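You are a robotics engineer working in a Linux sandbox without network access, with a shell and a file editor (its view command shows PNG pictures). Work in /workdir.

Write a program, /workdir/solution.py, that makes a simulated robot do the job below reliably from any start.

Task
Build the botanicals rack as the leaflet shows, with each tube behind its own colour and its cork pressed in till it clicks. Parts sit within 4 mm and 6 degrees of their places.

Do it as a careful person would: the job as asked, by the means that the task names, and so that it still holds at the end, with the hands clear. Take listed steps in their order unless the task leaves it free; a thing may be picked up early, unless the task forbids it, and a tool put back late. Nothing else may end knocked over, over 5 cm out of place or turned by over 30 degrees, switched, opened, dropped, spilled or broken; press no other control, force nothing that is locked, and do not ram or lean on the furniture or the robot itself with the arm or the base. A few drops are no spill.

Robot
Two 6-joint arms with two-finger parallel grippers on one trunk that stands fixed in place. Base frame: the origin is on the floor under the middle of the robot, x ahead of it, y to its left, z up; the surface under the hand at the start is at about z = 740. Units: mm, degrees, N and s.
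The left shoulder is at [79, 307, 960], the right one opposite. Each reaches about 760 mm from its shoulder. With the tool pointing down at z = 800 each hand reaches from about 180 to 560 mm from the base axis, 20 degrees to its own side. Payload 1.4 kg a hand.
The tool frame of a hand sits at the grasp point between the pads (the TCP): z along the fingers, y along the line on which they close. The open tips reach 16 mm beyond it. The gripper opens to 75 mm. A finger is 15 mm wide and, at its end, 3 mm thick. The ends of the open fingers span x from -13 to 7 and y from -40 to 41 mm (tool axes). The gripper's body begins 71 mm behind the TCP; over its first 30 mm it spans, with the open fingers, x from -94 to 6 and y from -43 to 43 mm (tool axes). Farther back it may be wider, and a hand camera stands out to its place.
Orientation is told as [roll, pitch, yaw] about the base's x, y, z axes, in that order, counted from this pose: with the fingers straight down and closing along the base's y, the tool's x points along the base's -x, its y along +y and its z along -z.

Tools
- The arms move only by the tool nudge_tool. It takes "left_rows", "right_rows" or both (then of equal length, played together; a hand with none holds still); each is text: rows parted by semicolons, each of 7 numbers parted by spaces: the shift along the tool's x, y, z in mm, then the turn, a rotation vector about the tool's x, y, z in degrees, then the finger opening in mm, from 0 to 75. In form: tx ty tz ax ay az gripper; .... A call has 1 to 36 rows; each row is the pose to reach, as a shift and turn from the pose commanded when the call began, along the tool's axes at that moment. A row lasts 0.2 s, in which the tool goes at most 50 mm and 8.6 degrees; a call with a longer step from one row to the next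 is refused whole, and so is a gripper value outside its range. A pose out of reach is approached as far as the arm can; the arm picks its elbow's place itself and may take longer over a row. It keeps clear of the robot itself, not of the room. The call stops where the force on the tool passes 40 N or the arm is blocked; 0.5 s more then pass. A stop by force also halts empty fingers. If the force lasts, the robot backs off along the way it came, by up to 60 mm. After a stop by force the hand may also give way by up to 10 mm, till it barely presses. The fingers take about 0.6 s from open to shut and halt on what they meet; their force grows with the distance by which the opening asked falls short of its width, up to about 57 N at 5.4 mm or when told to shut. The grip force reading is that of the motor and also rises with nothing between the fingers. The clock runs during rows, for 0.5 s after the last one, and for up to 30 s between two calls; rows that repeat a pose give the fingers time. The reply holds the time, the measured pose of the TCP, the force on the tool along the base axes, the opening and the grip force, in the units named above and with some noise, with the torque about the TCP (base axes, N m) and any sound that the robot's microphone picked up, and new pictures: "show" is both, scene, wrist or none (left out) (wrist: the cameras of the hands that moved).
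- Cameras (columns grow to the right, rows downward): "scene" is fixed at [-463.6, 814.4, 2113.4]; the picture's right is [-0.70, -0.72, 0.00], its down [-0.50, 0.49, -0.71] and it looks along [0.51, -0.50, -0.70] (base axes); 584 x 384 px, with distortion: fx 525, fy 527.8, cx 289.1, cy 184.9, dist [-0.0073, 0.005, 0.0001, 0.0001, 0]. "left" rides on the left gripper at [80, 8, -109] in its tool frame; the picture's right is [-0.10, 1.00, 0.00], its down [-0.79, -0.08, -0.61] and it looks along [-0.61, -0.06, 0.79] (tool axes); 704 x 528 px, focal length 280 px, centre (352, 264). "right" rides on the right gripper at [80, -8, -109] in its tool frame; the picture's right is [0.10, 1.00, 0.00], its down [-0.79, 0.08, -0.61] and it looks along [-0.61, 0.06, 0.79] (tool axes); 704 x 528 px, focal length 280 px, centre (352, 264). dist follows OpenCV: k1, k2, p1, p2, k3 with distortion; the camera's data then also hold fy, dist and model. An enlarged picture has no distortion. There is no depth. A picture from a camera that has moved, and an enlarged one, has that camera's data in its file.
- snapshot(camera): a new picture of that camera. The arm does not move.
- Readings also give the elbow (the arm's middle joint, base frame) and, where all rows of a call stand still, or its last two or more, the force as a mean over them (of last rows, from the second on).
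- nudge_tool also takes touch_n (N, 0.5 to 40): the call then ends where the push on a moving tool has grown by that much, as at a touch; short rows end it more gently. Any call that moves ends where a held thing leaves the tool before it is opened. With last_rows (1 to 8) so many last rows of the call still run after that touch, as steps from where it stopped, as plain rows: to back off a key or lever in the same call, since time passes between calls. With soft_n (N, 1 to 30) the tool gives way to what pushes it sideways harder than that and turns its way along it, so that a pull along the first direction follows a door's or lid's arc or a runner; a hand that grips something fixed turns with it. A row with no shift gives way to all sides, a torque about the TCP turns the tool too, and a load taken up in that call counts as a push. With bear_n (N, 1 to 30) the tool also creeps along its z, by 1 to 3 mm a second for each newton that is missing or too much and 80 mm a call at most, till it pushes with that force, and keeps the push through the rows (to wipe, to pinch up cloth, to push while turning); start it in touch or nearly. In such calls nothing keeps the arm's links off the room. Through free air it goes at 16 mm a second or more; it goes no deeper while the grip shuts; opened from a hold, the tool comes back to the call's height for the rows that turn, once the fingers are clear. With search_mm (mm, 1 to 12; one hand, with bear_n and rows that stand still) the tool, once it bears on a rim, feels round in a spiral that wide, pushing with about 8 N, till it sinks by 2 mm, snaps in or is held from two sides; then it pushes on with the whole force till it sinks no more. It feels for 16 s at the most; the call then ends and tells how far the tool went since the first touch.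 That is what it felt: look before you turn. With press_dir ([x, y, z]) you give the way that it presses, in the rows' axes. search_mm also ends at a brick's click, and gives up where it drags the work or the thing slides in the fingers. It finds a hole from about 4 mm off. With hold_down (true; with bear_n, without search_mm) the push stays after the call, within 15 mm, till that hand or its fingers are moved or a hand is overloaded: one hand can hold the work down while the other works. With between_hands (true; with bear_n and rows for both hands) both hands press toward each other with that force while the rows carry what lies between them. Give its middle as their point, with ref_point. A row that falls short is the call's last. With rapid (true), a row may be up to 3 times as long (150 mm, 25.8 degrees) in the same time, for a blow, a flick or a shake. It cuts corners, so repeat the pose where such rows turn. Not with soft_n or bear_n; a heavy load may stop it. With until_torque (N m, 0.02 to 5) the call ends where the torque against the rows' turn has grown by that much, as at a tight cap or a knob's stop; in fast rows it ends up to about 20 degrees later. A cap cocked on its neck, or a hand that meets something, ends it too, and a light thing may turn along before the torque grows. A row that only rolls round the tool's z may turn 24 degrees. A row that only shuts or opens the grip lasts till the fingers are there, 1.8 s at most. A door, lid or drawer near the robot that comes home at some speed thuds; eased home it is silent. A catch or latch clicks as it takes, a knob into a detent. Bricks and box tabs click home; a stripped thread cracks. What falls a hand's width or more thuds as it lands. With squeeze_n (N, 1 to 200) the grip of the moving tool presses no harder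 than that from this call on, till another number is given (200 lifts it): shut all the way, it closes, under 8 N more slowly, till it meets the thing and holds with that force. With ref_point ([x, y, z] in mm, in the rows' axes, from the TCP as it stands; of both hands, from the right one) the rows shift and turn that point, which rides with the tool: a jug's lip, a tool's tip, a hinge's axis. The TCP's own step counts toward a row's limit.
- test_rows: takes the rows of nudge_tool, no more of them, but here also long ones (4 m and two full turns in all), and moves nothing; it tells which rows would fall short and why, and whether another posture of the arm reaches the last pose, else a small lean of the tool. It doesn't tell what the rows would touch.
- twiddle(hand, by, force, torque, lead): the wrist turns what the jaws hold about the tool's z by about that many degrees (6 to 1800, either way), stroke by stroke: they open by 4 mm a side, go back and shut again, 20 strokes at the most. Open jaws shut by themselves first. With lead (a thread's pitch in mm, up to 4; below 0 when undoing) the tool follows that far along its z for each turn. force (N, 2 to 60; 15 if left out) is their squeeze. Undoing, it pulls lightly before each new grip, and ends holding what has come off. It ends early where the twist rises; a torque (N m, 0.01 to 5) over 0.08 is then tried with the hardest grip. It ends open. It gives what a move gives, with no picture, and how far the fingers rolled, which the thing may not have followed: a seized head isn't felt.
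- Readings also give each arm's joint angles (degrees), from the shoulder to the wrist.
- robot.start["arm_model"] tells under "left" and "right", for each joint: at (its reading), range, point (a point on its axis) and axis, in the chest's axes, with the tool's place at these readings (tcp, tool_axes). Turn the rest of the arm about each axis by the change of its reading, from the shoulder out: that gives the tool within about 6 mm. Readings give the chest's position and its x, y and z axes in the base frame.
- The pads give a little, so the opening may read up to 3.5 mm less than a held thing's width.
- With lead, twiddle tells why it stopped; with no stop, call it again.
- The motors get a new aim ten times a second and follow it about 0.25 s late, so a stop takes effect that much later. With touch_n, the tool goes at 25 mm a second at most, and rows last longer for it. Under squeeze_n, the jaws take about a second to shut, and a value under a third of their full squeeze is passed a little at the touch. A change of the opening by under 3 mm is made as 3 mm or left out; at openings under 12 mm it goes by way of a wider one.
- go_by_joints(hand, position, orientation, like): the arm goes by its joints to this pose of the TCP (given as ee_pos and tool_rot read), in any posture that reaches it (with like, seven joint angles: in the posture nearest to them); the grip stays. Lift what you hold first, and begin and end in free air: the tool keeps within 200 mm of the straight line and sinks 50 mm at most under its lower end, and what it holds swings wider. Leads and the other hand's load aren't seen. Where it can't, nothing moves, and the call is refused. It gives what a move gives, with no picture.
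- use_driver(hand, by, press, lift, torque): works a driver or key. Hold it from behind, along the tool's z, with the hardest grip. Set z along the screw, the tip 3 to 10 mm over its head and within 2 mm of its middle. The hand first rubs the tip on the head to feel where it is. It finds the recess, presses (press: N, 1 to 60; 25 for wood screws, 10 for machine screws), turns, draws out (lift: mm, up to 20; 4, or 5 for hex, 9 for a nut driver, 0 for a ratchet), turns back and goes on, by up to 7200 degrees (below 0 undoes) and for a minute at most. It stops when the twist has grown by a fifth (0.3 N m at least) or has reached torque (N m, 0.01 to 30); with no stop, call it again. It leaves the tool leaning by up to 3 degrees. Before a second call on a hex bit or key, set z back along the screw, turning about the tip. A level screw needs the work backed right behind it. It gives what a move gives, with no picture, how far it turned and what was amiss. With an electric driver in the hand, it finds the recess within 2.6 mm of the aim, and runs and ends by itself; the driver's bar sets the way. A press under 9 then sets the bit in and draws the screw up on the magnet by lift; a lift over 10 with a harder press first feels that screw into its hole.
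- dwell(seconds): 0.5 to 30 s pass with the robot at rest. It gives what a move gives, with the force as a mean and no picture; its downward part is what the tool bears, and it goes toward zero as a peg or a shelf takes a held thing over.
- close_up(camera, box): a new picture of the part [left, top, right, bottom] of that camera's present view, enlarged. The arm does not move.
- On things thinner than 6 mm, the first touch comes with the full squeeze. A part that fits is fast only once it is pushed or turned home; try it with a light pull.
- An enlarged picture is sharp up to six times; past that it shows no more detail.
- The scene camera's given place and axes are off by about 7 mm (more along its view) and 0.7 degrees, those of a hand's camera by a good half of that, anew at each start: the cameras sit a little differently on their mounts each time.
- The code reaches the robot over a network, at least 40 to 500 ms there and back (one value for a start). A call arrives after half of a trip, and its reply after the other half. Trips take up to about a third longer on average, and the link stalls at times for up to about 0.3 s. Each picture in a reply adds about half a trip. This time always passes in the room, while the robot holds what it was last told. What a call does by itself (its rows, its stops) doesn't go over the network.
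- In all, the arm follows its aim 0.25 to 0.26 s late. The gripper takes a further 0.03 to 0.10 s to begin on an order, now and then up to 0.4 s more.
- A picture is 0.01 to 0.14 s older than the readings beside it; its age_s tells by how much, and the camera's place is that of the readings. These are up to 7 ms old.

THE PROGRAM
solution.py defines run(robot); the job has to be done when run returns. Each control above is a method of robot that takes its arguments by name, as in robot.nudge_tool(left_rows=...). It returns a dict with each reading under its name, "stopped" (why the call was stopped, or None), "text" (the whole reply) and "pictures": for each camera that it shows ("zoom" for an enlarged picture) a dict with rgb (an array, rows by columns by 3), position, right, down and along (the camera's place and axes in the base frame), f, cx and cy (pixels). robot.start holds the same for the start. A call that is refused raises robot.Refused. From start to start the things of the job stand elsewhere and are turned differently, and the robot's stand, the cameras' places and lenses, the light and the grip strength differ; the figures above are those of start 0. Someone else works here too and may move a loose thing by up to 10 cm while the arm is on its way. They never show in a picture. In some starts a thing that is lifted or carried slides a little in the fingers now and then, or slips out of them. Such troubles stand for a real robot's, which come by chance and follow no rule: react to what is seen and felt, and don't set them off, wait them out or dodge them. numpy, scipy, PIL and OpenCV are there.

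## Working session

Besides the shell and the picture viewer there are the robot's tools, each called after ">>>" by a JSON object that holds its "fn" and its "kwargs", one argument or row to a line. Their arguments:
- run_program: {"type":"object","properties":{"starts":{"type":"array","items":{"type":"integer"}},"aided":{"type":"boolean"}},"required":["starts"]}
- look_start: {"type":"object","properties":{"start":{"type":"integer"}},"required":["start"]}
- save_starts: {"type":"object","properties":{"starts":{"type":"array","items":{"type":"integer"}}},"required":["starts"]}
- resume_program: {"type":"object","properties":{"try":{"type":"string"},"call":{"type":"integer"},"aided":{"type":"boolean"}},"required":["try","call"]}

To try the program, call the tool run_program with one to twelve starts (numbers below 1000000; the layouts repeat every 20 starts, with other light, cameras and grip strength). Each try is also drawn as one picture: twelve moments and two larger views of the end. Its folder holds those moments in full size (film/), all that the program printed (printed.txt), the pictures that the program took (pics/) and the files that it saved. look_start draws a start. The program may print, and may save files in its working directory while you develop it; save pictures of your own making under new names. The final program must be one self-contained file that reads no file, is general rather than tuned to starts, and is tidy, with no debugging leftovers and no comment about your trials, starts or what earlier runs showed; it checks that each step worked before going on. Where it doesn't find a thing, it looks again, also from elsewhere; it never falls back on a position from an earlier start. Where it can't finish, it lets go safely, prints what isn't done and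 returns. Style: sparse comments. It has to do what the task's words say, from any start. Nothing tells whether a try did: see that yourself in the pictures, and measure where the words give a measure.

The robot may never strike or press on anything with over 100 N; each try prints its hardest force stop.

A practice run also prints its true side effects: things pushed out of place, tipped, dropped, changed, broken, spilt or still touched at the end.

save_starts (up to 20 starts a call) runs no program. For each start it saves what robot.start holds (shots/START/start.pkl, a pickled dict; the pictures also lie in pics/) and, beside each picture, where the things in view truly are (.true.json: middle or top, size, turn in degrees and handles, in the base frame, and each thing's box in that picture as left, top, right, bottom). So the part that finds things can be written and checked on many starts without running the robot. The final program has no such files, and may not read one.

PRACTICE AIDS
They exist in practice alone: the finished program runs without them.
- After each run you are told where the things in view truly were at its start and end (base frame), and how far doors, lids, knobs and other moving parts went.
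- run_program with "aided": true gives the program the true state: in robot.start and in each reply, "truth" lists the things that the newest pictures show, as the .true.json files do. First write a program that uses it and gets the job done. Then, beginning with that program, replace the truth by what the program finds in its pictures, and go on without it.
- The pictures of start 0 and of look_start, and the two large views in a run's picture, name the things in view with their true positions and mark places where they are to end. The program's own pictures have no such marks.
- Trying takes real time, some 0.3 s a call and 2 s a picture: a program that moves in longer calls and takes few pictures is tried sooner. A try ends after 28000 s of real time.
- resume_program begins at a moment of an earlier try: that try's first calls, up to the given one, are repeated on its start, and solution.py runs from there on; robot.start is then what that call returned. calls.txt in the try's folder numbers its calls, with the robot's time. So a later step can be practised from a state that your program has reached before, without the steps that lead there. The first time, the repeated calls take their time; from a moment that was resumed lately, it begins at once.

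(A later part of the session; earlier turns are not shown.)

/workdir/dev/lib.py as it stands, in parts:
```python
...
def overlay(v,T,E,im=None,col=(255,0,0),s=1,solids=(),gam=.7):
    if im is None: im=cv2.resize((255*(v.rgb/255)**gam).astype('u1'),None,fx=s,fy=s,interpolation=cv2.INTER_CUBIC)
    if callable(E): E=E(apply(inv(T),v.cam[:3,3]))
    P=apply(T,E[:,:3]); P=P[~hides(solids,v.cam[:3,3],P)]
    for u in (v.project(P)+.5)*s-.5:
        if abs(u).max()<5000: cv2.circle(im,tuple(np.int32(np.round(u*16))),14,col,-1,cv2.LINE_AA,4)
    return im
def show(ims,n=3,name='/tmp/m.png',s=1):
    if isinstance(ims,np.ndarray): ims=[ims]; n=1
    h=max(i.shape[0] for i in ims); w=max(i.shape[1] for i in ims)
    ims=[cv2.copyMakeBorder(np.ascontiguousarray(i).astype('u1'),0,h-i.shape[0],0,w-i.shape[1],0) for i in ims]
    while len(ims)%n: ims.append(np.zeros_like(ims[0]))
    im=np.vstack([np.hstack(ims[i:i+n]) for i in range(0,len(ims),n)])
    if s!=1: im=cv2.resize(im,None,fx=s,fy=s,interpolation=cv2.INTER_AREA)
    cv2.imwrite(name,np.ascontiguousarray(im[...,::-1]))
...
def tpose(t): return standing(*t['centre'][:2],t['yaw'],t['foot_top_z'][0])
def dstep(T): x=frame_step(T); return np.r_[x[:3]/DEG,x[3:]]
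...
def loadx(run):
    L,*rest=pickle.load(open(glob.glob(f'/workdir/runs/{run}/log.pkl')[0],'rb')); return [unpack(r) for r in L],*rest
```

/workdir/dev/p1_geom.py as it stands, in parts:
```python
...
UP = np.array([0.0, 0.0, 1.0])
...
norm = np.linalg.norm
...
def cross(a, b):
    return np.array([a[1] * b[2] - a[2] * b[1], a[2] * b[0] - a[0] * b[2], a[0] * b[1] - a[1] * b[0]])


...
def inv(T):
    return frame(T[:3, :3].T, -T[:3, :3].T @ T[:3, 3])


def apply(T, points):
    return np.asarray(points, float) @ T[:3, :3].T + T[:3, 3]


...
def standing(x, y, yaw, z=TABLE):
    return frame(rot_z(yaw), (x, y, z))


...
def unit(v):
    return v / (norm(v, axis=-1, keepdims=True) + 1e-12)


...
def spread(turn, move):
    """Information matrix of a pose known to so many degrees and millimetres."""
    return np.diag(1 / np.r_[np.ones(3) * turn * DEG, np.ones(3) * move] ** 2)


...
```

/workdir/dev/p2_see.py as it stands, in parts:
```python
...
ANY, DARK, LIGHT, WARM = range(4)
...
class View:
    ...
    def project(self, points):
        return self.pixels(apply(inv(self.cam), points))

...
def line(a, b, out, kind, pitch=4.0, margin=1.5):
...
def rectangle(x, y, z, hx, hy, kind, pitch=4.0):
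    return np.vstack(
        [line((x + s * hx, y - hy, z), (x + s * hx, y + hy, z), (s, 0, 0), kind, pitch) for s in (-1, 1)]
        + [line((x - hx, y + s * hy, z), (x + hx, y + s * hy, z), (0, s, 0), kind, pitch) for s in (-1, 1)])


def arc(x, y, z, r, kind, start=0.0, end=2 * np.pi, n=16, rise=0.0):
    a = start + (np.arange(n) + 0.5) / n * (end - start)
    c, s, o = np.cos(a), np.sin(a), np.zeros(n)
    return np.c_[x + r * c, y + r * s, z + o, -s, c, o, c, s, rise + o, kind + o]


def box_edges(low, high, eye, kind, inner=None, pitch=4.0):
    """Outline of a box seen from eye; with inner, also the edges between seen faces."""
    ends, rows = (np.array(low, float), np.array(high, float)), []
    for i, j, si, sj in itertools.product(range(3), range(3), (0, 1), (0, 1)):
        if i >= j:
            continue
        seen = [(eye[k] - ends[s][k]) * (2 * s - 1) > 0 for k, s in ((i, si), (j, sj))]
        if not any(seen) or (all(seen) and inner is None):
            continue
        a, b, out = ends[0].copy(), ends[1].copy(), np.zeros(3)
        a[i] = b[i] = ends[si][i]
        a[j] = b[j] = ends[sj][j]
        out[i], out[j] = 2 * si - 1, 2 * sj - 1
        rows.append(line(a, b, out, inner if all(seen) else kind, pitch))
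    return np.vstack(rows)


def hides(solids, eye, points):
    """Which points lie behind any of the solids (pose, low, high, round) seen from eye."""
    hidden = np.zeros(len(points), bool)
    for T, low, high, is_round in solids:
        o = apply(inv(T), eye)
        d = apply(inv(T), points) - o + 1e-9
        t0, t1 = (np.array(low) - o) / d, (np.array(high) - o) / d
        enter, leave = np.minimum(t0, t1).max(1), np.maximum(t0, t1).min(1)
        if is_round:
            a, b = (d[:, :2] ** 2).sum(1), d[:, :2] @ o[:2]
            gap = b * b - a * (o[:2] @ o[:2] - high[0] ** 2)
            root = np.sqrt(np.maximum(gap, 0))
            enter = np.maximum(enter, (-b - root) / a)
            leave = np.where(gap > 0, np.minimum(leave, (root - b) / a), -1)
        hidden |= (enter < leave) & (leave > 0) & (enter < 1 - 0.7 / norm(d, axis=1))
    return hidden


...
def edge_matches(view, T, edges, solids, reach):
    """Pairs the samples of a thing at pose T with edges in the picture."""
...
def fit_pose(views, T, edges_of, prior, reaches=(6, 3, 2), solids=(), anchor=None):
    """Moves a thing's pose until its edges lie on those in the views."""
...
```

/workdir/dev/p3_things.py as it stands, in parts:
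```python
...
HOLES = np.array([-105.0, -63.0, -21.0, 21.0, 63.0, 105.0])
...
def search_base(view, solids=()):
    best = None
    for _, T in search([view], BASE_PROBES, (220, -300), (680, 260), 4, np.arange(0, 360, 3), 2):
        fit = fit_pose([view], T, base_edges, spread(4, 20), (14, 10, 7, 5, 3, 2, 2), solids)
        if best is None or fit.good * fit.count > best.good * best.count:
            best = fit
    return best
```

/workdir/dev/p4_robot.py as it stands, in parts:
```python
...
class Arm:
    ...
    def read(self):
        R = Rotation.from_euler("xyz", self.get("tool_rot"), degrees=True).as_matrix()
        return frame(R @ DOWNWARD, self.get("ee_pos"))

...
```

>>> {"fn": "run_program", "kwargs": {
  "starts": [0,2,3,6],
  "aided": true
}}

```text
start 0: the program ran to its end; ended at 107 s after 80 calls; force stops 0; side effects: none; picture: runs/008_start0/film.png
truly, at the start (base frame, mm): slate rack base middle [469.0, -28.0, 752.0], turned -102.0 degrees; rack side middle [399.0, 212.0, 786.0], turned -101.0 degrees; rack side middle [338.0, 322.0, 786.0], turned -100.0 degrees; holed rail middle [324.0, -119.0, 746.0], turned 94.0 degrees; juniper tube middle [536.0, -380.0, 807.0], turned -111.0 degrees; coriander tube middle [499.0, -307.0, 807.0], turned -111.0 degrees; pink pepper tube middle [516.0, -431.0, 807.0], turned -111.0 degrees; lemon peel tube middle [460.0, -410.0, 807.0], turned -111.0 degrees; cardamom tube middle [479.0, -359.0, 807.0], turned -111.0 degrees; pestle middle [555.0, -328.0, 813.0], turned -111.0 degrees; cork middle [337.0, 188.0, 753.0], turned -62.0 degrees; cork middle [569.0, 173.0, 753.0], turned 175.0 degrees; cork middle [431.0, 274.0, 753.0], turned -100.0 degrees; cork middle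 [485.0, 176.0, 753.0], turned -85.0 degrees; cork middle [508.0, 226.0, 753.0], turned -76.0 degrees; curing dish middle [372.0, -785.0, 758.0], turned -90.0 degrees
truly, at the end (base frame, mm): slate rack base middle [469.0, -28.0, 752.0], turned -102.0 degrees; rack side middle [399.0, 212.0, 786.0], turned -101.0 degrees; rack side middle [338.0, 322.0, 786.0], turned -100.0 degrees; holed rail middle [324.0, -119.0, 746.0], turned 94.0 degrees; juniper tube middle [536.0, -380.0, 807.0], turned -111.0 degrees; coriander tube middle [499.0, -307.0, 807.0], turned -111.0 degrees; pink pepper tube middle [516.0, -431.0, 807.0], turned -111.0 degrees; lemon peel tube middle [460.0, -410.0, 807.0], turned -111.0 degrees; cardamom tube middle [479.0, -359.0, 807.0], turned -111.0 degrees; pestle middle [555.0, -328.0, 813.0], turned -111.0 degrees; cork middle [337.0, 188.0, 753.0], turned -62.0 degrees; cork middle [569.0, 173.0, 753.0], turned 175.0 degrees; cork middle [431.0, 274.0, 753.0], turned -100.0 degrees; cork middle [485.0, 176.0, 753.0], turned -85.0 degrees; cork middle [508.0, 226.0, 753.0], turned -76.0 degrees; leaflet middle [726.0, 75.0, 873.0], turned -94.0 degrees
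left 0.88 494 True; left 0.88 506 True; left 0.88 465 True; left 0.9 506 True; left 0.91 386 True; [ 465.9  -29.4 -102.7]
right 0.84 492 True; right 0.89 394 True; right 0.82 499 True; right 0.86 506 True; right 0.92 441 True; [ 477.1  -24.6 -102.1]

start 2: the program ran to its end; ended at 114 s after 80 calls; force stops 0; side effects: none; picture: runs/008_start2/film.png
truly, at the start (base frame, mm): slate rack base middle [478.0, 29.0, 752.0], turned 71.0 degrees; rack side middle [315.0, 246.0, 786.0], turned -109.0 degrees; rack side middle [361.0, 323.0, 786.0], turned -79.0 degrees; holed rail middle [322.0, -136.0, 746.0], turned -93.0 degrees; juniper tube middle [546.0, -268.0, 807.0], turned -109.0 degrees; coriander tube middle [507.0, -197.0, 807.0], turned -109.0 degrees; pink pepper tube middle [527.0, -320.0, 807.0], turned -109.0 degrees; lemon peel tube middle [471.0, -300.0, 807.0], turned -109.0 degrees; cardamom tube middle [489.0, -248.0, 807.0], turned -109.0 degrees; pestle middle [564.0, -217.0, 813.0], turned -109.0 degrees; cork middle [435.0, 241.0, 753.0], turned -91.0 degrees; cork middle [445.0, 298.0, 753.0], turned -75.0 degrees; cork middle [459.0, 423.0, 753.0], turned 177.0 degrees; cork middle [575.0, 306.0, 753.0], turned -56.0 degrees; cork middle [522.0, 286.0, 753.0], turned -110.0 degrees; curing dish middle [372.0, -735.0, 758.0], turned -90.0 degrees
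truly, at the end (base frame, mm): slate rack base middle [478.0, 29.0, 752.0], turned 71.0 degrees; rack side middle [315.0, 246.0, 786.0], turned -109.0 degrees; rack side middle [361.0, 323.0, 786.0], turned -79.0 degrees; holed rail middle [322.0, -136.0, 746.0], turned -93.0 degrees; juniper tube middle [546.0, -268.0, 807.0], turned -109.0 degrees; coriander tube middle [507.0, -197.0, 807.0], turned -109.0 degrees; pink pepper tube middle [527.0, -320.0, 807.0], turned -109.0 degrees; lemon peel tube middle [471.0, -300.0, 807.0], turned -109.0 degrees; cardamom tube middle [489.0, -248.0, 807.0], turned -109.0 degrees; pestle middle [564.0, -217.0, 813.0], turned -109.0 degrees; cork middle [435.0, 241.0, 753.0], turned -91.0 degrees; cork middle [445.0, 298.0, 753.0], turned -75.0 degrees; cork middle [459.0, 423.0, 753.0], turned 177.0 degrees; cork middle [575.0, 306.0, 753.0], turned -56.0 degrees; cork middle [522.0, 286.0, 753.0], turned -110.0 degrees; leaflet middle [724.0, 90.0, 873.0], turned -93.0 degrees
left 1.0 458 True; left 1.0 506 True; left 1.0 500 True; left 1.0 489 True; left 1.0 447 True; [457.8  28.9  70.9]
right 0.74 435 True; right 0.96 484 True; right 0.92 506 True; right 0.92 506 True; right 0.92 485 True; [458.8  31.4  71.4]

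start 3: the program ran to its end; ended at 122 s after 80 calls; force stops 0; side effects: none; picture: runs/008_start3/film.png
truly, at the start (base frame, mm): slate rack base middle [424.0, -121.0, 752.0], turned 89.0 degrees; rack side middle [235.0, 138.0, 786.0], turned -94.0 degrees; rack side middle [248.0, 189.0, 786.0], turned -95.0 degrees; holed rail middle [273.0, -135.0, 746.0], turned 71.0 degrees; juniper tube middle [479.0, -459.0, 807.0], turned -84.0 degrees; coriander tube middle [414.0, -410.0, 807.0], turned -84.0 degrees; pink pepper tube middle [484.0, -514.0, 807.0], turned -84.0 degrees; lemon peel tube middle [424.0, -520.0, 807.0], turned -84.0 degrees; cardamom tube middle [419.0, -465.0, 807.0], turned -84.0 degrees; pestle middle [473.0, -404.0, 813.0], turned -84.0 degrees; cork middle [301.0, 73.0, 753.0], turned -150.0 degrees; cork middle [358.0, 105.0, 753.0], turned -114.0 degrees; cork middle [322.0, 236.0, 753.0], turned -92.0 degrees; cork middle [531.0, 114.0, 753.0], turned -105.0 degrees; cork middle [425.0, 181.0, 753.0], turned -89.0 degrees; filling block middle [449.0, -462.0, 758.0], turned -84.0 degrees
truly, at the end (base frame, mm): slate rack base middle [424.0, -121.0, 752.0], turned 89.0 degrees; rack side middle [235.0, 138.0, 786.0], turned -94.0 degrees; rack side middle [248.0, 189.0, 786.0], turned -95.0 degrees; holed rail middle [273.0, -135.0, 746.0], turned 71.0 degrees; juniper tube middle [479.0, -459.0, 807.0], turned -84.0 degrees; coriander tube middle [414.0, -410.0, 807.0], turned -84.0 degrees; pink pepper tube middle [484.0, -514.0, 807.0], turned -84.0 degrees; lemon peel tube middle [424.0, -520.0, 807.0], turned -84.0 degrees; cardamom tube middle [419.0, -465.0, 807.0], turned -84.0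 degrees; pestle middle [473.0, -404.0, 813.0], turned -84.0 degrees; cork middle [301.0, 73.0, 753.0], turned -150.0 degrees; cork middle [358.0, 105.0, 753.0], turned -114.0 degrees; cork middle [322.0, 236.0, 753.0], turned -92.0 degrees; cork middle [531.0, 114.0, 753.0], turned -105.0 degrees; cork middle [425.0, 181.0, 753.0], turned -89.0 degrees; leaflet middle [622.0, -136.0, 873.0], turned -92.0 degrees
left 1.0 478 True; left 1.0 482 True; left 1.0 392 True; left 1.0 506 True; left 1.0 274 True; [ 414.5 -121.    88.1]
right 0.99 504 True; right 0.96 488 True; right 0.96 489 True; right 0.94 506 True; right 0.99 506 True; [ 415.8 -115.4   88.5]

start 6: the program ran to its end; ended at 97 s after 80 calls; force stops 0; side effects: none; picture: runs/008_start6/film.png
truly, at the start (base frame, mm): slate rack base middle [494.0, -12.0, 752.0], turned -122.0 degrees; rack side middle [357.0, 220.0, 786.0], turned -79.0 degrees; rack side middle [404.0, 295.0, 786.0], turned -66.0 degrees; holed rail middle [322.0, 11.0, 746.0], turned 92.0 degrees; juniper tube middle [447.0, -360.0, 807.0], turned -91.0 degrees; coriander tube middle [389.0, -304.0, 807.0], turned -91.0 degrees; pink pepper tube middle [446.0, -415.0, 807.0], turned -91.0 degrees; lemon peel tube middle [386.0, -414.0, 807.0], turned -91.0 degrees; cardamom tube middle [387.0, -359.0, 807.0], turned -91.0 degrees; pestle middle [449.0, -305.0, 813.0], turned -91.0 degrees; cork middle [428.0, 194.0, 753.0], turned -99.0 degrees; cork middle [476.0, 227.0, 753.0], turned -95.0 degrees; cork middle [600.0, 361.0, 753.0], turned -42.0 degrees; cork middle [566.0, 218.0, 753.0], turned -91.0 degrees; cork middle [544.0, 337.0, 753.0], turned -95.0 degrees; filling block middle [417.0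, -359.0, 758.0], turned -91.0 degrees
truly, at the end (base frame, mm): slate rack base middle [494.0, -12.0, 752.0], turned -122.0 degrees; rack side middle [357.0, 220.0, 786.0], turned -79.0 degrees; rack side middle [404.0, 295.0, 786.0], turned -66.0 degrees; holed rail middle [322.0, 11.0, 746.0], turned 92.0 degrees; juniper tube middle [447.0, -360.0, 807.0], turned -91.0 degrees; coriander tube middle [389.0, -304.0, 807.0], turned -91.0 degrees; pink pepper tube middle [446.0, -415.0, 807.0], turned -91.0 degrees; lemon peel tube middle [386.0, -414.0, 807.0], turned -91.0 degrees; cardamom tube middle [387.0, -359.0, 807.0], turned -91.0 degrees; pestle middle [449.0, -305.0, 813.0], turned -91.0 degrees; cork middle [428.0, 194.0, 753.0], turned -99.0 degrees; cork middle [476.0, 227.0, 753.0], turned -95.0 degrees; cork middle [600.0, 361.0, 753.0], turned -42.0 degrees; cork middle [566.0, 218.0, 753.0], turned -91.0 degrees; cork middle [544.0, 337.0, 753.0], turned -95.0 degrees; filling block middle [417.0, -359.0, 758.0], turned -91.0 degrees
left 0.81 462 True; left 0.82 506 True; left 0.86 477 True; left 0.84 494 True; left 0.84 414 True; [ 486.1  -17.9 -122.6]
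right 0.91 494 True; right 0.91 494 True; right 0.91 494 True; right 0.9 502 True; right 0.89 506 True; [ 484.9  -14.9 -122.3]
```

```bash
cd /workdir; python3 - <<'E'
s=open('dev/p2_see.py').read()
i=s.index('def box_edges('); j=s.index('def hides(')
s=s[:i]+'''def rounded(rows, eye, radius):
    """Moves outline samples of sharp edges to where an edge of this radius shows."""
    across = unit(np.cross(rows[:, 3:6], rows[:, :3] - eye))
    across *= np.sign((across * rows[:, 6:9]).sum(1, keepdims=True))
    rows[:, :3] += radius * (across - rows[:, 6:9])
    return rows


def box_edges(low, high, eye, kind, inner=None, pitch=4.0, radius=0.0):
    """Outline of a box seen from eye; with inner, also the edges between seen faces."""
    ends, rows = (np.array(low, float), np.array(high, float)), [np.zeros((0, 10))]
    for i, j, si, sj in itertools.product(range(3), range(3), (0, 1), (0, 1)):
        if i >= j:
            continue
        seen = [(eye[k] - ends[s][k]) * (2 * s - 1) > 0 for k, s in ((i, si), (j, sj))]
        if not any(seen) or (all(seen) and inner is None):
            continue
        a, b, out = ends[0].copy(), ends[1].copy(), np.zeros(3)
        a[i] = b[i] = ends[si][i]
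        a[j] = b[j] = ends[sj][j]
        out[i], out[j] = 2 * si - 1, 2 * sj - 1
        if all(seen):
            rows.append(line(a - 0.3 * radius * out, b - 0.3 * radius * out, out, inner, pitch))
        else:
            rows.append(rounded(line(a, b, out, kind, pitch), eye, radius))
    return np.vstack(rows)


def facing(r, eye):
    """The span of angles over which an upright cylinder of radius r faces the eye."""
    heading, half = np.arctan2(eye[1], eye[0]), np.arccos(min(r / norm(eye[:2]), 1))
    return heading - half, heading + half


def flanks(r, low, high, eye, kind, pitch=3.0):
    """The two straight outlines of an upright cylinder."""
    if norm(eye[:2]) < r + 2:
        return np.zeros((0, 10))
    outs = [np.array([np.cos(a), np.sin(a), 0]) for a in facing(r, eye)]
    return np.vstack([line(r * o + low * UP, r * o + high * UP, o, kind, pitch, 0.5) for o in outs])


def rim(r, z, eye, kind, near, rise, n=10):
    """The near or far part of a cylinder's rim; rise tells whether the cylinder ends upward there."""
    a, b = facing(r, eye)
    a, b = (a, b) if near else (b, a + 2 * np.pi)
    rows = arc(0, 0, z, r, kind, a, b, max(1, round(n * (b - a) / np.pi)), rise)
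    if near == (rise * (eye[2] - z) > 0):
        rows[:, 6:9] = rise * UP
    return rows


'''+s[j:]
open('dev/p2_see.py','w').write(s)
E
cat > /tmp/t17.py <<'E'
import sys,time; sys.path.insert(0,'/workdir/dev')
from lib import *
D=dict(sh=80,ten=12,rad=1.0,hole=14,mx=7.5,my=12.5,rs=10.3,zs=12,rh=13.2,zc=24.5,rt=11.8,b0=90,b1=105,rb=12.6,rf=11)
def side_edges(eye):
    body=box_edges((-7,-25,0),(7,25,D['sh']),eye,WARM,ANY,3,D['rad']); ten=box_edges((-7,-D['ten'],D['sh']),(7,D['ten'],92),eye,ANY,ANY,3,D['rad'])
    body=body[(abs(body[:,1])>D['ten']+1)|(body[:,2]<D['sh']-2)]; ten=ten[ten[:,2]>D['sh']+1.5]
    body=body[~hides([(np.eye(4),(-7,-D['ten'],0+D['sh']),(7,D['ten'],92),0)],eye,body[:,:3])]
    return np.vstack([body,ten])
def rail_edges(eye):
    return np.vstack([box_edges((-160,-25,0),(160,25,12),eye,WARM,ANY,4,0.3)]+[rectangle(s*140,0,12,D['mx'],D['my'],ANY,3) for s in (-1,1)]+[arc(x,0,12,D['hole'],ANY) for x in HOLES])
def cork_edges(eye):
    stem=np.vstack([flanks(D['rs'],1,D['zs'],eye,WARM,2),rim(D['rs'],0.5,eye,WARM,True,-1)])
    stem=stem[~hides([(np.eye(4),(-D['rh'],-D['rh'],D['zs']),(D['rh'],D['rh'],26),1)],eye,stem[:,:3])]
    return np.vstack([stem,flanks(D['rh'],D['zs'],D['zc'],eye,WARM,2),rim(D['rh'],D['zs'],eye,ANY,True,-1),rim(D['rt'],26,eye,WARM,False,1),rim(D['rh'],D['zc'],eye,ANY,True,1)])
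def tube_edges(eye):
    return np.vstack([flanks(D['rb'],D['b0'],D['b1'],eye,ANY,2),rim(D['rb'],D['b0'],eye,ANY,True,-1),rim(D['rb'],D['b1'],eye,ANY,True,1),rim(D['rb'],D['b1'],eye,ANY,False,1),flanks(12.5,33,D['b0'],eye,ANY),rim(12.5,125,eye,ANY,False,1)])
M={'side':side_edges,'rail':rail_edges,'cork':cork_edges,'lemon':tube_edges,'corian':tube_edges,'pink':tube_edges}
def fits(tag,starts=(0,2,3,6)):
  out=[]
  for s in starts:
    V,x,tr=loadx(f'008_start{s}'); B=tpose([t for t in tr if 'base' in t['name']][0]); G=standing(*x[42:])@inv(B)
    for i,v in enumerate(V):
        if v.tag==tag+'z':
            Ts=[G@tpose(t) for t in tr if tag in t['name']]
            T=min(Ts,key=lambda T:norm(v.project(apply(T,[0,0,20]))-[352,264]))
            f=fit_pose([V[i-1]],T,M[tag],spread(.5,6),(9,7,5,3,2)); f=fit_pose([v],f.T,M[tag],spread(.5,6),(3,2,2),anchor=T)
            out.append((v,f,T))
  return out
if __name__=='__main__':
  ims=[]
  for tag in sys.argv[1:]:
    for v,f,T in fits(tag):
        print(tag,round(f.good,2),f.count,dstep(inv(T)@f.T)); ims.append(overlay(v,f.T,M[tag]))
  show(ims[::max(1,len(ims)//6)][:6],3,s=.9)
E
python3 /tmp/t17.py side; cp /tmp/m.png /tmp/m1.png; python3 /tmp/t17.py cork; cp /tmp/m.png /tmp/m2.png;  python3 /tmp/t17.py rail; cp /tmp/m.png /tmp/m3.png; python3 /tmp/t17.py lemon corian pink
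```

```text
side 0.49 102 [-0.02  0.42 -0.08  4.51 -0.2   0.38]
side 0.05 150 [-0.02  0.    0.02  1.02  0.04  0.98]
side 0.47 102 [-0.02  0.54 -0.04  3.08 -0.21  0.78]
side 0.15 150 [-0.02 -0.13 -0.03  4.    1.35  0.21]
side 0.67 109 [-0.03 -0.03 -0.16 -0.19 -0.81 -2.03]
side 0.65 152 [-0.   -0.35  0.11 -0.06 -1.06  0.32]
side 0.75 65 [-0.07  0.2  -0.39 -1.48 -0.46 -2.51]
side 0.67 137 [-0.03 -0.06  0.31  0.46 -0.91 -0.94]
side 0.78 102 [-0.04 -0.15 -0.09  5.63 -2.29  1.24]
side 0.65 151 [-0.3  -0.36 -0.01  6.58 -2.84  0.25]
side 0.79 101 [-0.08 -0.05  0.16  4.97 -3.12  2.  ]
side 0.7 151 [ 0.04 -0.41  0.31  6.35 -3.13  1.03]
side 0.85 102 [ 0.35 -0.76 -0.08 -0.33  1.88 -5.14]
side 0.58 151 [ 0.39 -0.37 -0.27  0.35  1.67 -4.08]
side 0.76 102 [-0.31 -0.78  0.   -1.62  1.52 -0.74]
side 0.6 151 [ 0.33 -0.4  -0.25  0.63  1.9  -4.17]
cork 0.25 48 [ 0.02  0.01  0.    0.17 -6.   -1.34]
cork 0.46 48 [ 0.   -0.03  0.    9.38  0.9   0.92]
cork 0.24 50 [ 0.    0.01 -0.    2.   -3.05 -2.31]
cork 0.73 45 [-0.05  0.08  0.    0.16 -3.34  4.93]
cork 0.73 45 [-0.05  0.06  0.   -1.68 -2.34  5.2 ]
cork 0.73 45 [-0.06 -0.07  0.    1.66 -0.33  5.62]
cork 0.75 48 [0.   0.05 0.   7.6  1.04 5.32]
cork 0.75 48 [ 0.02  0.05 -0.    5.63 -3.33  5.8 ]
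cork 0.67 48 [-0.05  0.07  0.    4.34 -6.31  5.73]
cork 0.62 48 [ 0.06 -0.02 -0.   -0.61 -1.43  3.2 ]
cork 0.6 48 [ 0.11 -0.04 -0.   -2.44 -0.04  1.69]
cork 0.21 48 [-0.01 -0.   -0.   -0.77  1.54  1.04]
rail 0.32 320 [-0.01  0.05  0.03 -3.   -0.44 -2.55]
rail 0.78 305 [-0.39  0.33  0.55 -1.9  -0.83 -0.32]
rail 0.89 250 [-0.01  0.21 -0.8   0.2   6.72  1.75]
rail 0.37 209 [ 0.01 -0.04  0.09  1.52 -2.36  4.56]
rail 0.88 314 [-0.01  0.13 -0.12 -7.16  1.23  2.22]
rail 0.91 338 [ 0.04  0.58  0.16 -5.36  1.47 -1.06]
rail 0.72 227 [-0.02  0.1  -0.73 -0.86  0.33 -1.25]
rail 0.61 405 [-0.21  0.22 -0.97 -1.86  0.05 -1.73]
rail 0.26 290 [-0.05  0.09 -0.02  0.92  1.53 -0.05]
lemon 0.74 92 [ 0.08 -0.13  0.    2.79  2.65 -1.76]
lemon 0.64 92 [ 0.27 -0.28  0.    4.94 -1.64  4.15]
lemon 0.33 12 [ 0.01  0.01 -0.    1.47  1.31  0.06]
lemon 0.0 0 [0. 0. 0. 0. 0. 0.]
corian 0.76 92 [ 0.06 -0.12 -0.    0.44  2.57  0.11]
corian 0.74 92 [ 0.22  0.05  0.    3.58 -3.51  6.25]
corian 0.8 92 [ 0.02  0.07  0.    2.52  0.71 -2.72]
corian 1.0 7 [ 0.   -0.    0.    0.74  1.02 -0.81]
pink 0.67 92 [-0.09  0.16 -0.    2.39  3.17 -0.86]
pink 0.49 92 [ 0.03 -0.05 -0.    2.03  5.58 -1.54]
pink 0.67 92 [ 0.04 -0.08 -0.    2.26  2.18  0.07]
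pink 0.52 92 [-0.04 -0.06  0.    0.94  1.95  1.93]
```

View /tmp/m1.png

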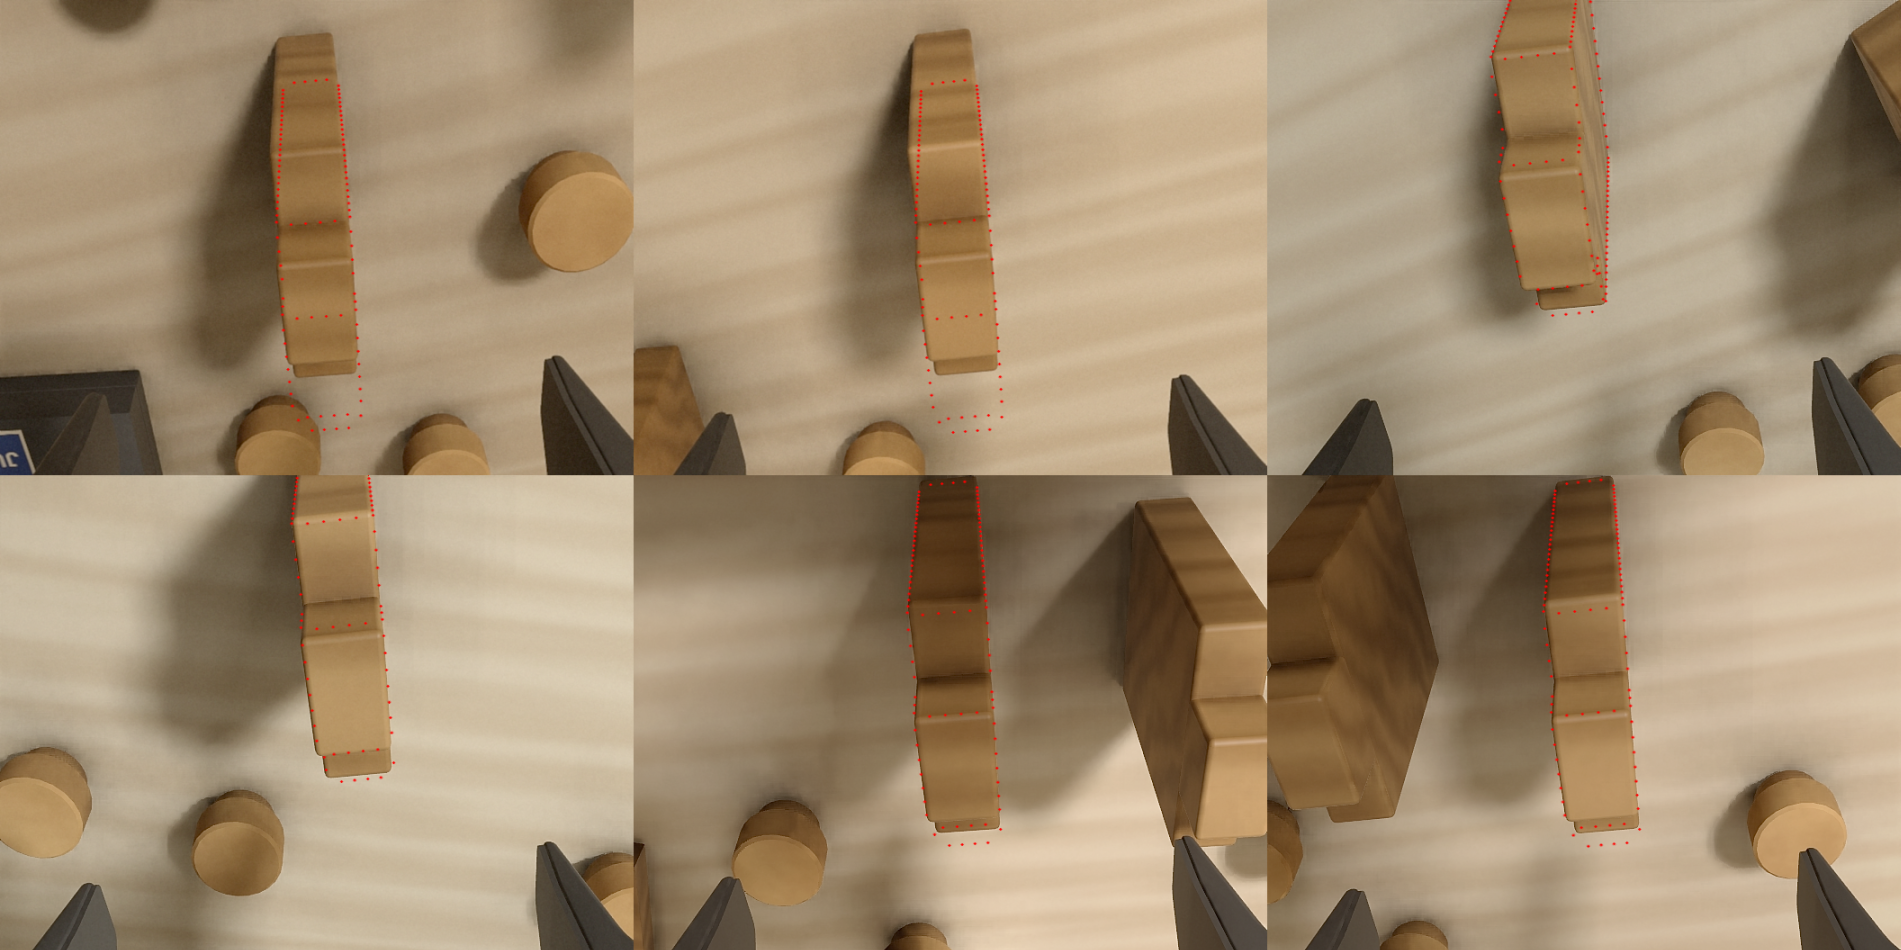

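View /tmp/m.png

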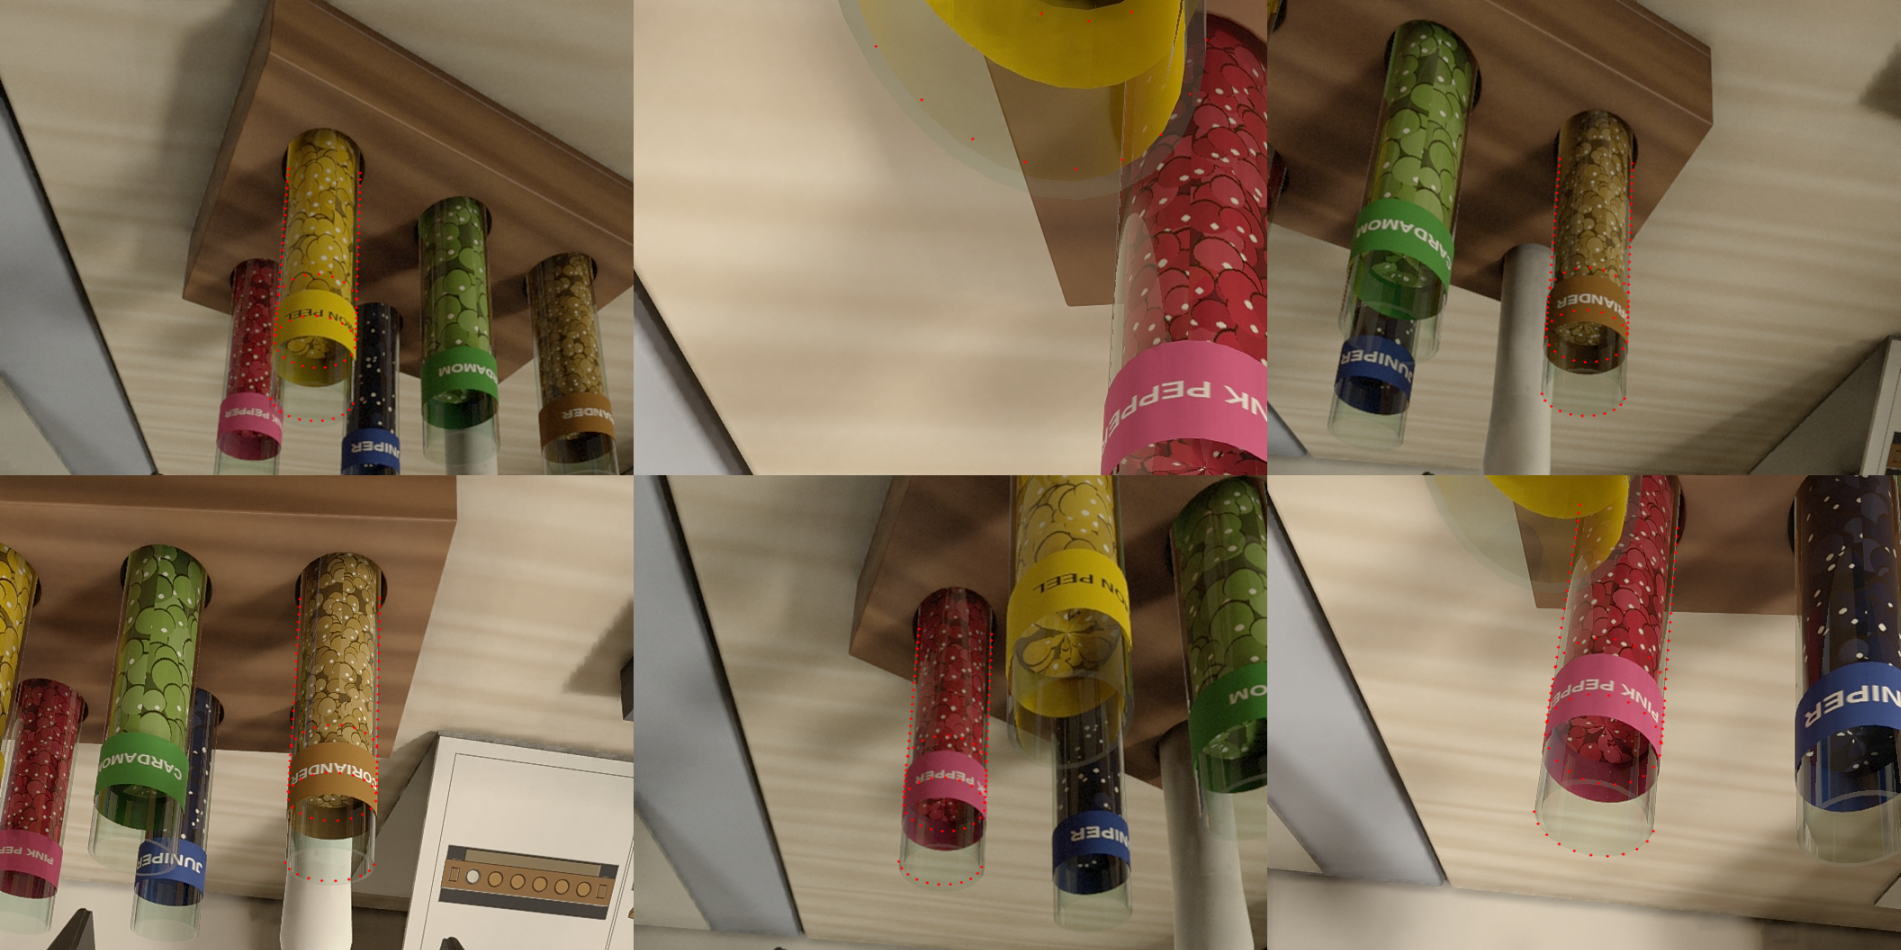

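```bash
cd /workdir; cat > /tmp/t18.py <<'E'
import sys,time; sys.path.insert(0,'/tmp')
from t17 import *
def score(F,E):
    tot=[]
    for k,(v,f,T) in enumerate(F):
        g=fit_pose([v],f.T,E,spread(.7,8),(2,2),anchor=T); F[k]=(v,f,T)
        P,tg,out,clear=edge_matches(v,g.T,E(apply(inv(g.T),v.cam[:3,3])),(),2*(v.f/280)**.6)
        miss=((v.project(apply(g.T,P))-tg)*out).sum(1)
        tot.append(np.mean(clear**.5/(1+(miss/1.0)**2)))
    return np.mean(tot)
def tune(tags,keys,init={}):
    D.update(init)
    for rnd in range(2):
        F=[x for t in tags for x in fits(t,(2,3,6)) if x[1].good>.45 and x[1].count>40]
        for k,st in keys.items():
            c=D[k]; xs=c+np.arange(-3,4)*st/(1+rnd); ys=[]
            for x in xs: D[k]=x; ys.append(score(F,M[tags[0]]))
            D[k]=xs[int(np.argmax(ys))]
            if rnd: print(k,round(D[k],2),np.round(ys,3))
    F=[x for t in tags for x in fits(t,(2,3,6))]; print([round(f.good,2) for v,f,T in F],[round(f.T[2,3]-T[2,3],1) for v,f,T in F])
    return [overlay(v,f.T,M[tags[0]]) for v,f,T in F]
if __name__=='__main__':
  a=tune(['side'],dict(sh=.6,ten=.4,rad=.3),dict(sh=78))
  b=tune(['cork'],dict(zs=.6,rs=.3,zc=.4,rt=.3,rh=.2))
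  c=tune(['rail'],dict(hole=.3,mx=.3,my=.4))
  d=tune(['lemon','corian','pink'],dict(b0=1,b1=1,rb=.2),dict(b0=94,b1=109))
  show([a[1],a[7],b[0],b[4],c[0],c[3],d[0],d[3],d[7]],3,s=.9)
E
python3 /tmp/t18.py
```

```text
sh 76.8 [0.74 0.74 0.73 0.72 0.71 0.7  0.69]
ten 11.2 [0.69 0.7  0.71 0.74 0.73 0.71 0.69]
rad 1.15 [0.75 0.75 0.75 0.74 0.73 0.72 0.72]
[np.float64(0.84), np.float64(0.77), np.float64(0.87), np.float64(0.81), np.float64(0.95), np.float64(0.77), np.float64(0.97), np.float64(0.78), np.float64(0.94), np.float64(0.7), np.float64(0.88), np.float64(0.68)] [np.float64(-0.3), np.float64(-0.0), np.float64(-0.3), np.float64(0.3), np.float64(0.2), np.float64(0.7), np.float64(0.9), np.float64(1.2), np.float64(-5.4), np.float64(-5.3), np.float64(-4.9), np.float64(-5.3)]
zs 11.4 [0.65 0.66 0.7  0.74 0.72 0.68 0.65]
rs 9.25 [0.72 0.73 0.75 0.74 0.72 0.7  0.69]
zc 24.1 [0.7  0.72 0.74 0.75 0.74 0.72 0.7 ]
rt 12.1 [0.67 0.71 0.74 0.75 0.72 0.7  0.68]
rh 13.2 [0.6  0.68 0.72 0.75 0.74 0.7  0.65]
[np.float64(0.9), np.float64(0.91), np.float64(0.88), np.float64(0.91), np.float64(0.93), np.float64(0.93), np.float64(0.85), np.float64(0.87), np.float64(0.89)] [np.float64(4.9), np.float64(5.1), np.float64(5.6), np.float64(4.6), np.float64(4.7), np.float64(5.5), np.float64(2.0), np.float64(2.4), np.float64(7.1)]
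hole 13.4 [0.76 0.78 0.8  0.81 0.8  0.77 0.74]
mx 7.8 [0.8  0.8  0.8  0.81 0.8  0.79 0.78]
my 11.5 [0.8  0.81 0.81 0.81 0.8  0.79 0.79]
[np.float64(1.0), np.float64(0.44), np.float64(0.99), np.float64(1.0), np.float64(0.95), np.float64(0.81), np.float64(0.24)] [np.float64(2.1), np.float64(0.0), np.float64(2.0), np.float64(-1.0), np.float64(-2.4), np.float64(-1.9), np.float64(-0.3)]
b0 92.5 [0.66 0.65 0.68 0.67 0.64 0.64 0.63]
b1 109.5 [0.57 0.6  0.66 0.68 0.69 0.63 0.61]
rb 13.0 [0.63 0.67 0.68 0.69 0.68 0.65 0.6 ]
[np.float64(0.76), np.float64(0.27), np.float64(0.0), np.float64(0.83), np.float64(0.9), np.float64(1.0), np.float64(0.88), np.float64(0.8), np.float64(0.61)] [np.float64(-0.1), np.float64(-0.2), np.float64(0.0), np.float64(-0.9), np.float64(-2.8), np.float64(-1.2), np.float64(-0.6), np.float64(-2.0), np.float64(3.1)]
```

View /tmp/m.png

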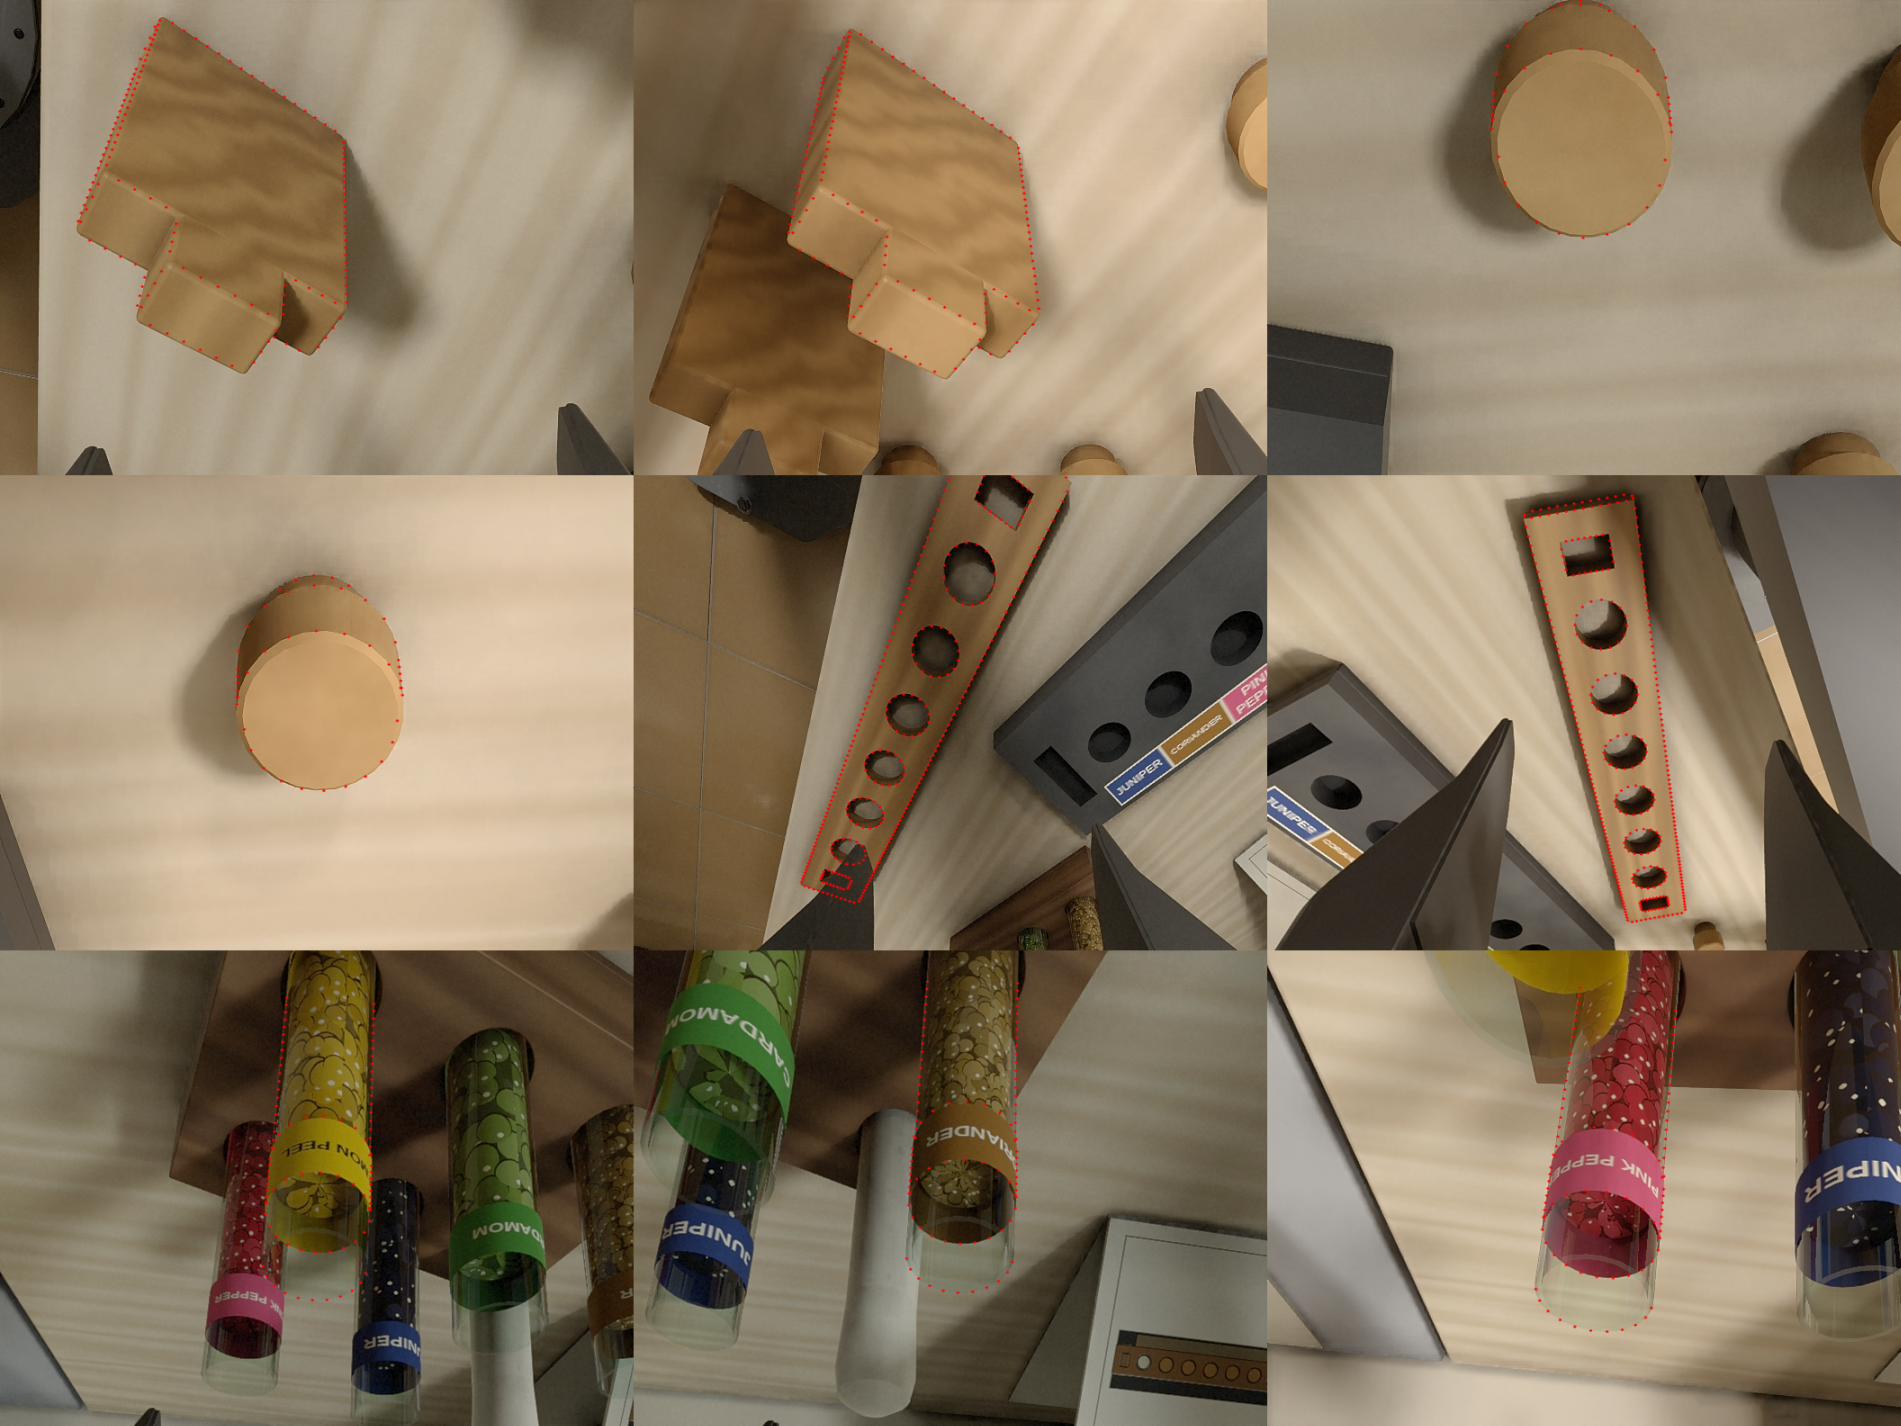

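```bash
cd /workdir; cat > /tmp/t19.py <<'E'
import sys,time; sys.path.insert(0,'/tmp')
from t18 import *
D.update(sx=7.5,sy=25.5,bh=13.5,bx=140,p0=10,p1=12.8,pz=128,pt=137,pk=95)
M['base']=lambda eye: np.vstack([box_edges((-160,-50,0),(160,50,24),eye,DARK),rectangle(0,-35,24.2,126,11,LIGHT)]+[rectangle(s*D['bx'],0,24,D['sx'],D['sy'],DARK,2) for s in (-1,1)]+[arc(x,0,24,D['bh'],DARK) for x in HOLES])
import t17,t18
def fits(tag,starts):
  out=[]
  for s in starts:
    V,x,tr=loadx(f'008_start{s}'); B=tpose([t for t in tr if 'base' in t['name']][0]); G=standing(*x[42:])@inv(B)
    for i,v in enumerate(V):
        if v.tag==tag+'z':
            T=search_base(V[i-1]).T if tag=='base' else min([G@tpose(t) for t in tr if tag in t['name']],key=lambda T:norm(v.project(apply(T,[0,0,20]))-[352,264]))
            f=fit_pose([V[i-1]],T,M[tag],spread(.5,6),(9,7,5,3,2)); f=fit_pose([v],f.T,M[tag],spread(.1,1),(3,2,2)); out.append((v,f,f.T))
  return out
t18.fits=fits
a=tune(['base'],dict(sx=.2,sy=.3,bh=.2,bx=.2))
t18.fits=t17.fits
D.update(ten=11.1,rad=1.1); tune(['side'],dict(sh=.4,ten=.2,rad=.2),dict(sh=76.4))
tune(['cork'],dict(zs=.3,rs=.3,zc=.3,rt=.2),dict(rh=13.5,zs=11.4,rs=9.5,zc=24.1,rt=12.3))
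ims=a[:2]
for s in (0,2,3,6):
    V,x,tr=loadx(f'008_start{s}'); ims+=[v.rgb for v in V if v.tag=='pestlez']
show(ims,3,s=.9)
E
python3 /tmp/t19.py
```

```text
sx 7.6 [0.68 0.72 0.79 0.91 0.95 0.85 0.76]
sy 25.65 [0.89 0.89 0.91 0.95 0.95 0.92 0.89]
bh 13.6 [0.91 0.94 0.97 0.95 0.92 0.89 0.88]
bx 140.0 [0.81 0.88 0.94 0.97 0.92 0.85 0.76]
[np.float64(1.0), np.float64(1.0)] [np.float64(0.0), np.float64(0.0)]
sh 76.8 [0.73 0.74 0.74 0.74 0.74 0.73 0.72]
ten 11.2 [0.71 0.72 0.73 0.74 0.74 0.74 0.73]
rad 1.2 [0.74 0.74 0.74 0.74 0.75 0.75 0.74]
[np.float64(0.8), np.float64(0.77), np.float64(0.87), np.float64(0.8), np.float64(0.95), np.float64(0.77), np.float64(0.97), np.float64(0.77), np.float64(0.95), np.float64(0.7), np.float64(0.88), np.float64(0.67)] [np.float64(-0.2), np.float64(0.1), np.float64(-0.2), np.float64(0.4), np.float64(0.3), np.float64(0.8), np.float64(1.0), np.float64(1.3), np.float64(-5.2), np.float64(-5.2), np.float64(-4.8), np.float64(-5.2)]
zs 11.1 [0.74 0.75 0.75 0.73 0.71 0.69 0.68]
rs 9.8 [0.71 0.73 0.74 0.75 0.74 0.71 0.69]
zc 24.1 [0.73 0.74 0.75 0.75 0.74 0.74 0.72]
rt 12.3 [0.7  0.72 0.74 0.75 0.75 0.74 0.72]
[np.float64(0.9), np.float64(0.88), np.float64(0.86), np.float64(0.91), np.float64(0.93), np.float64(0.91), np.float64(0.76), np.float64(0.83), np.float64(0.89)] [np.float64(1.4), np.float64(1.7), np.float64(2.2), np.float64(1.3), np.float64(1.6), np.float64(2.2), np.float64(-1.3), np.float64(-1.0), np.float64(2.8)]
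```

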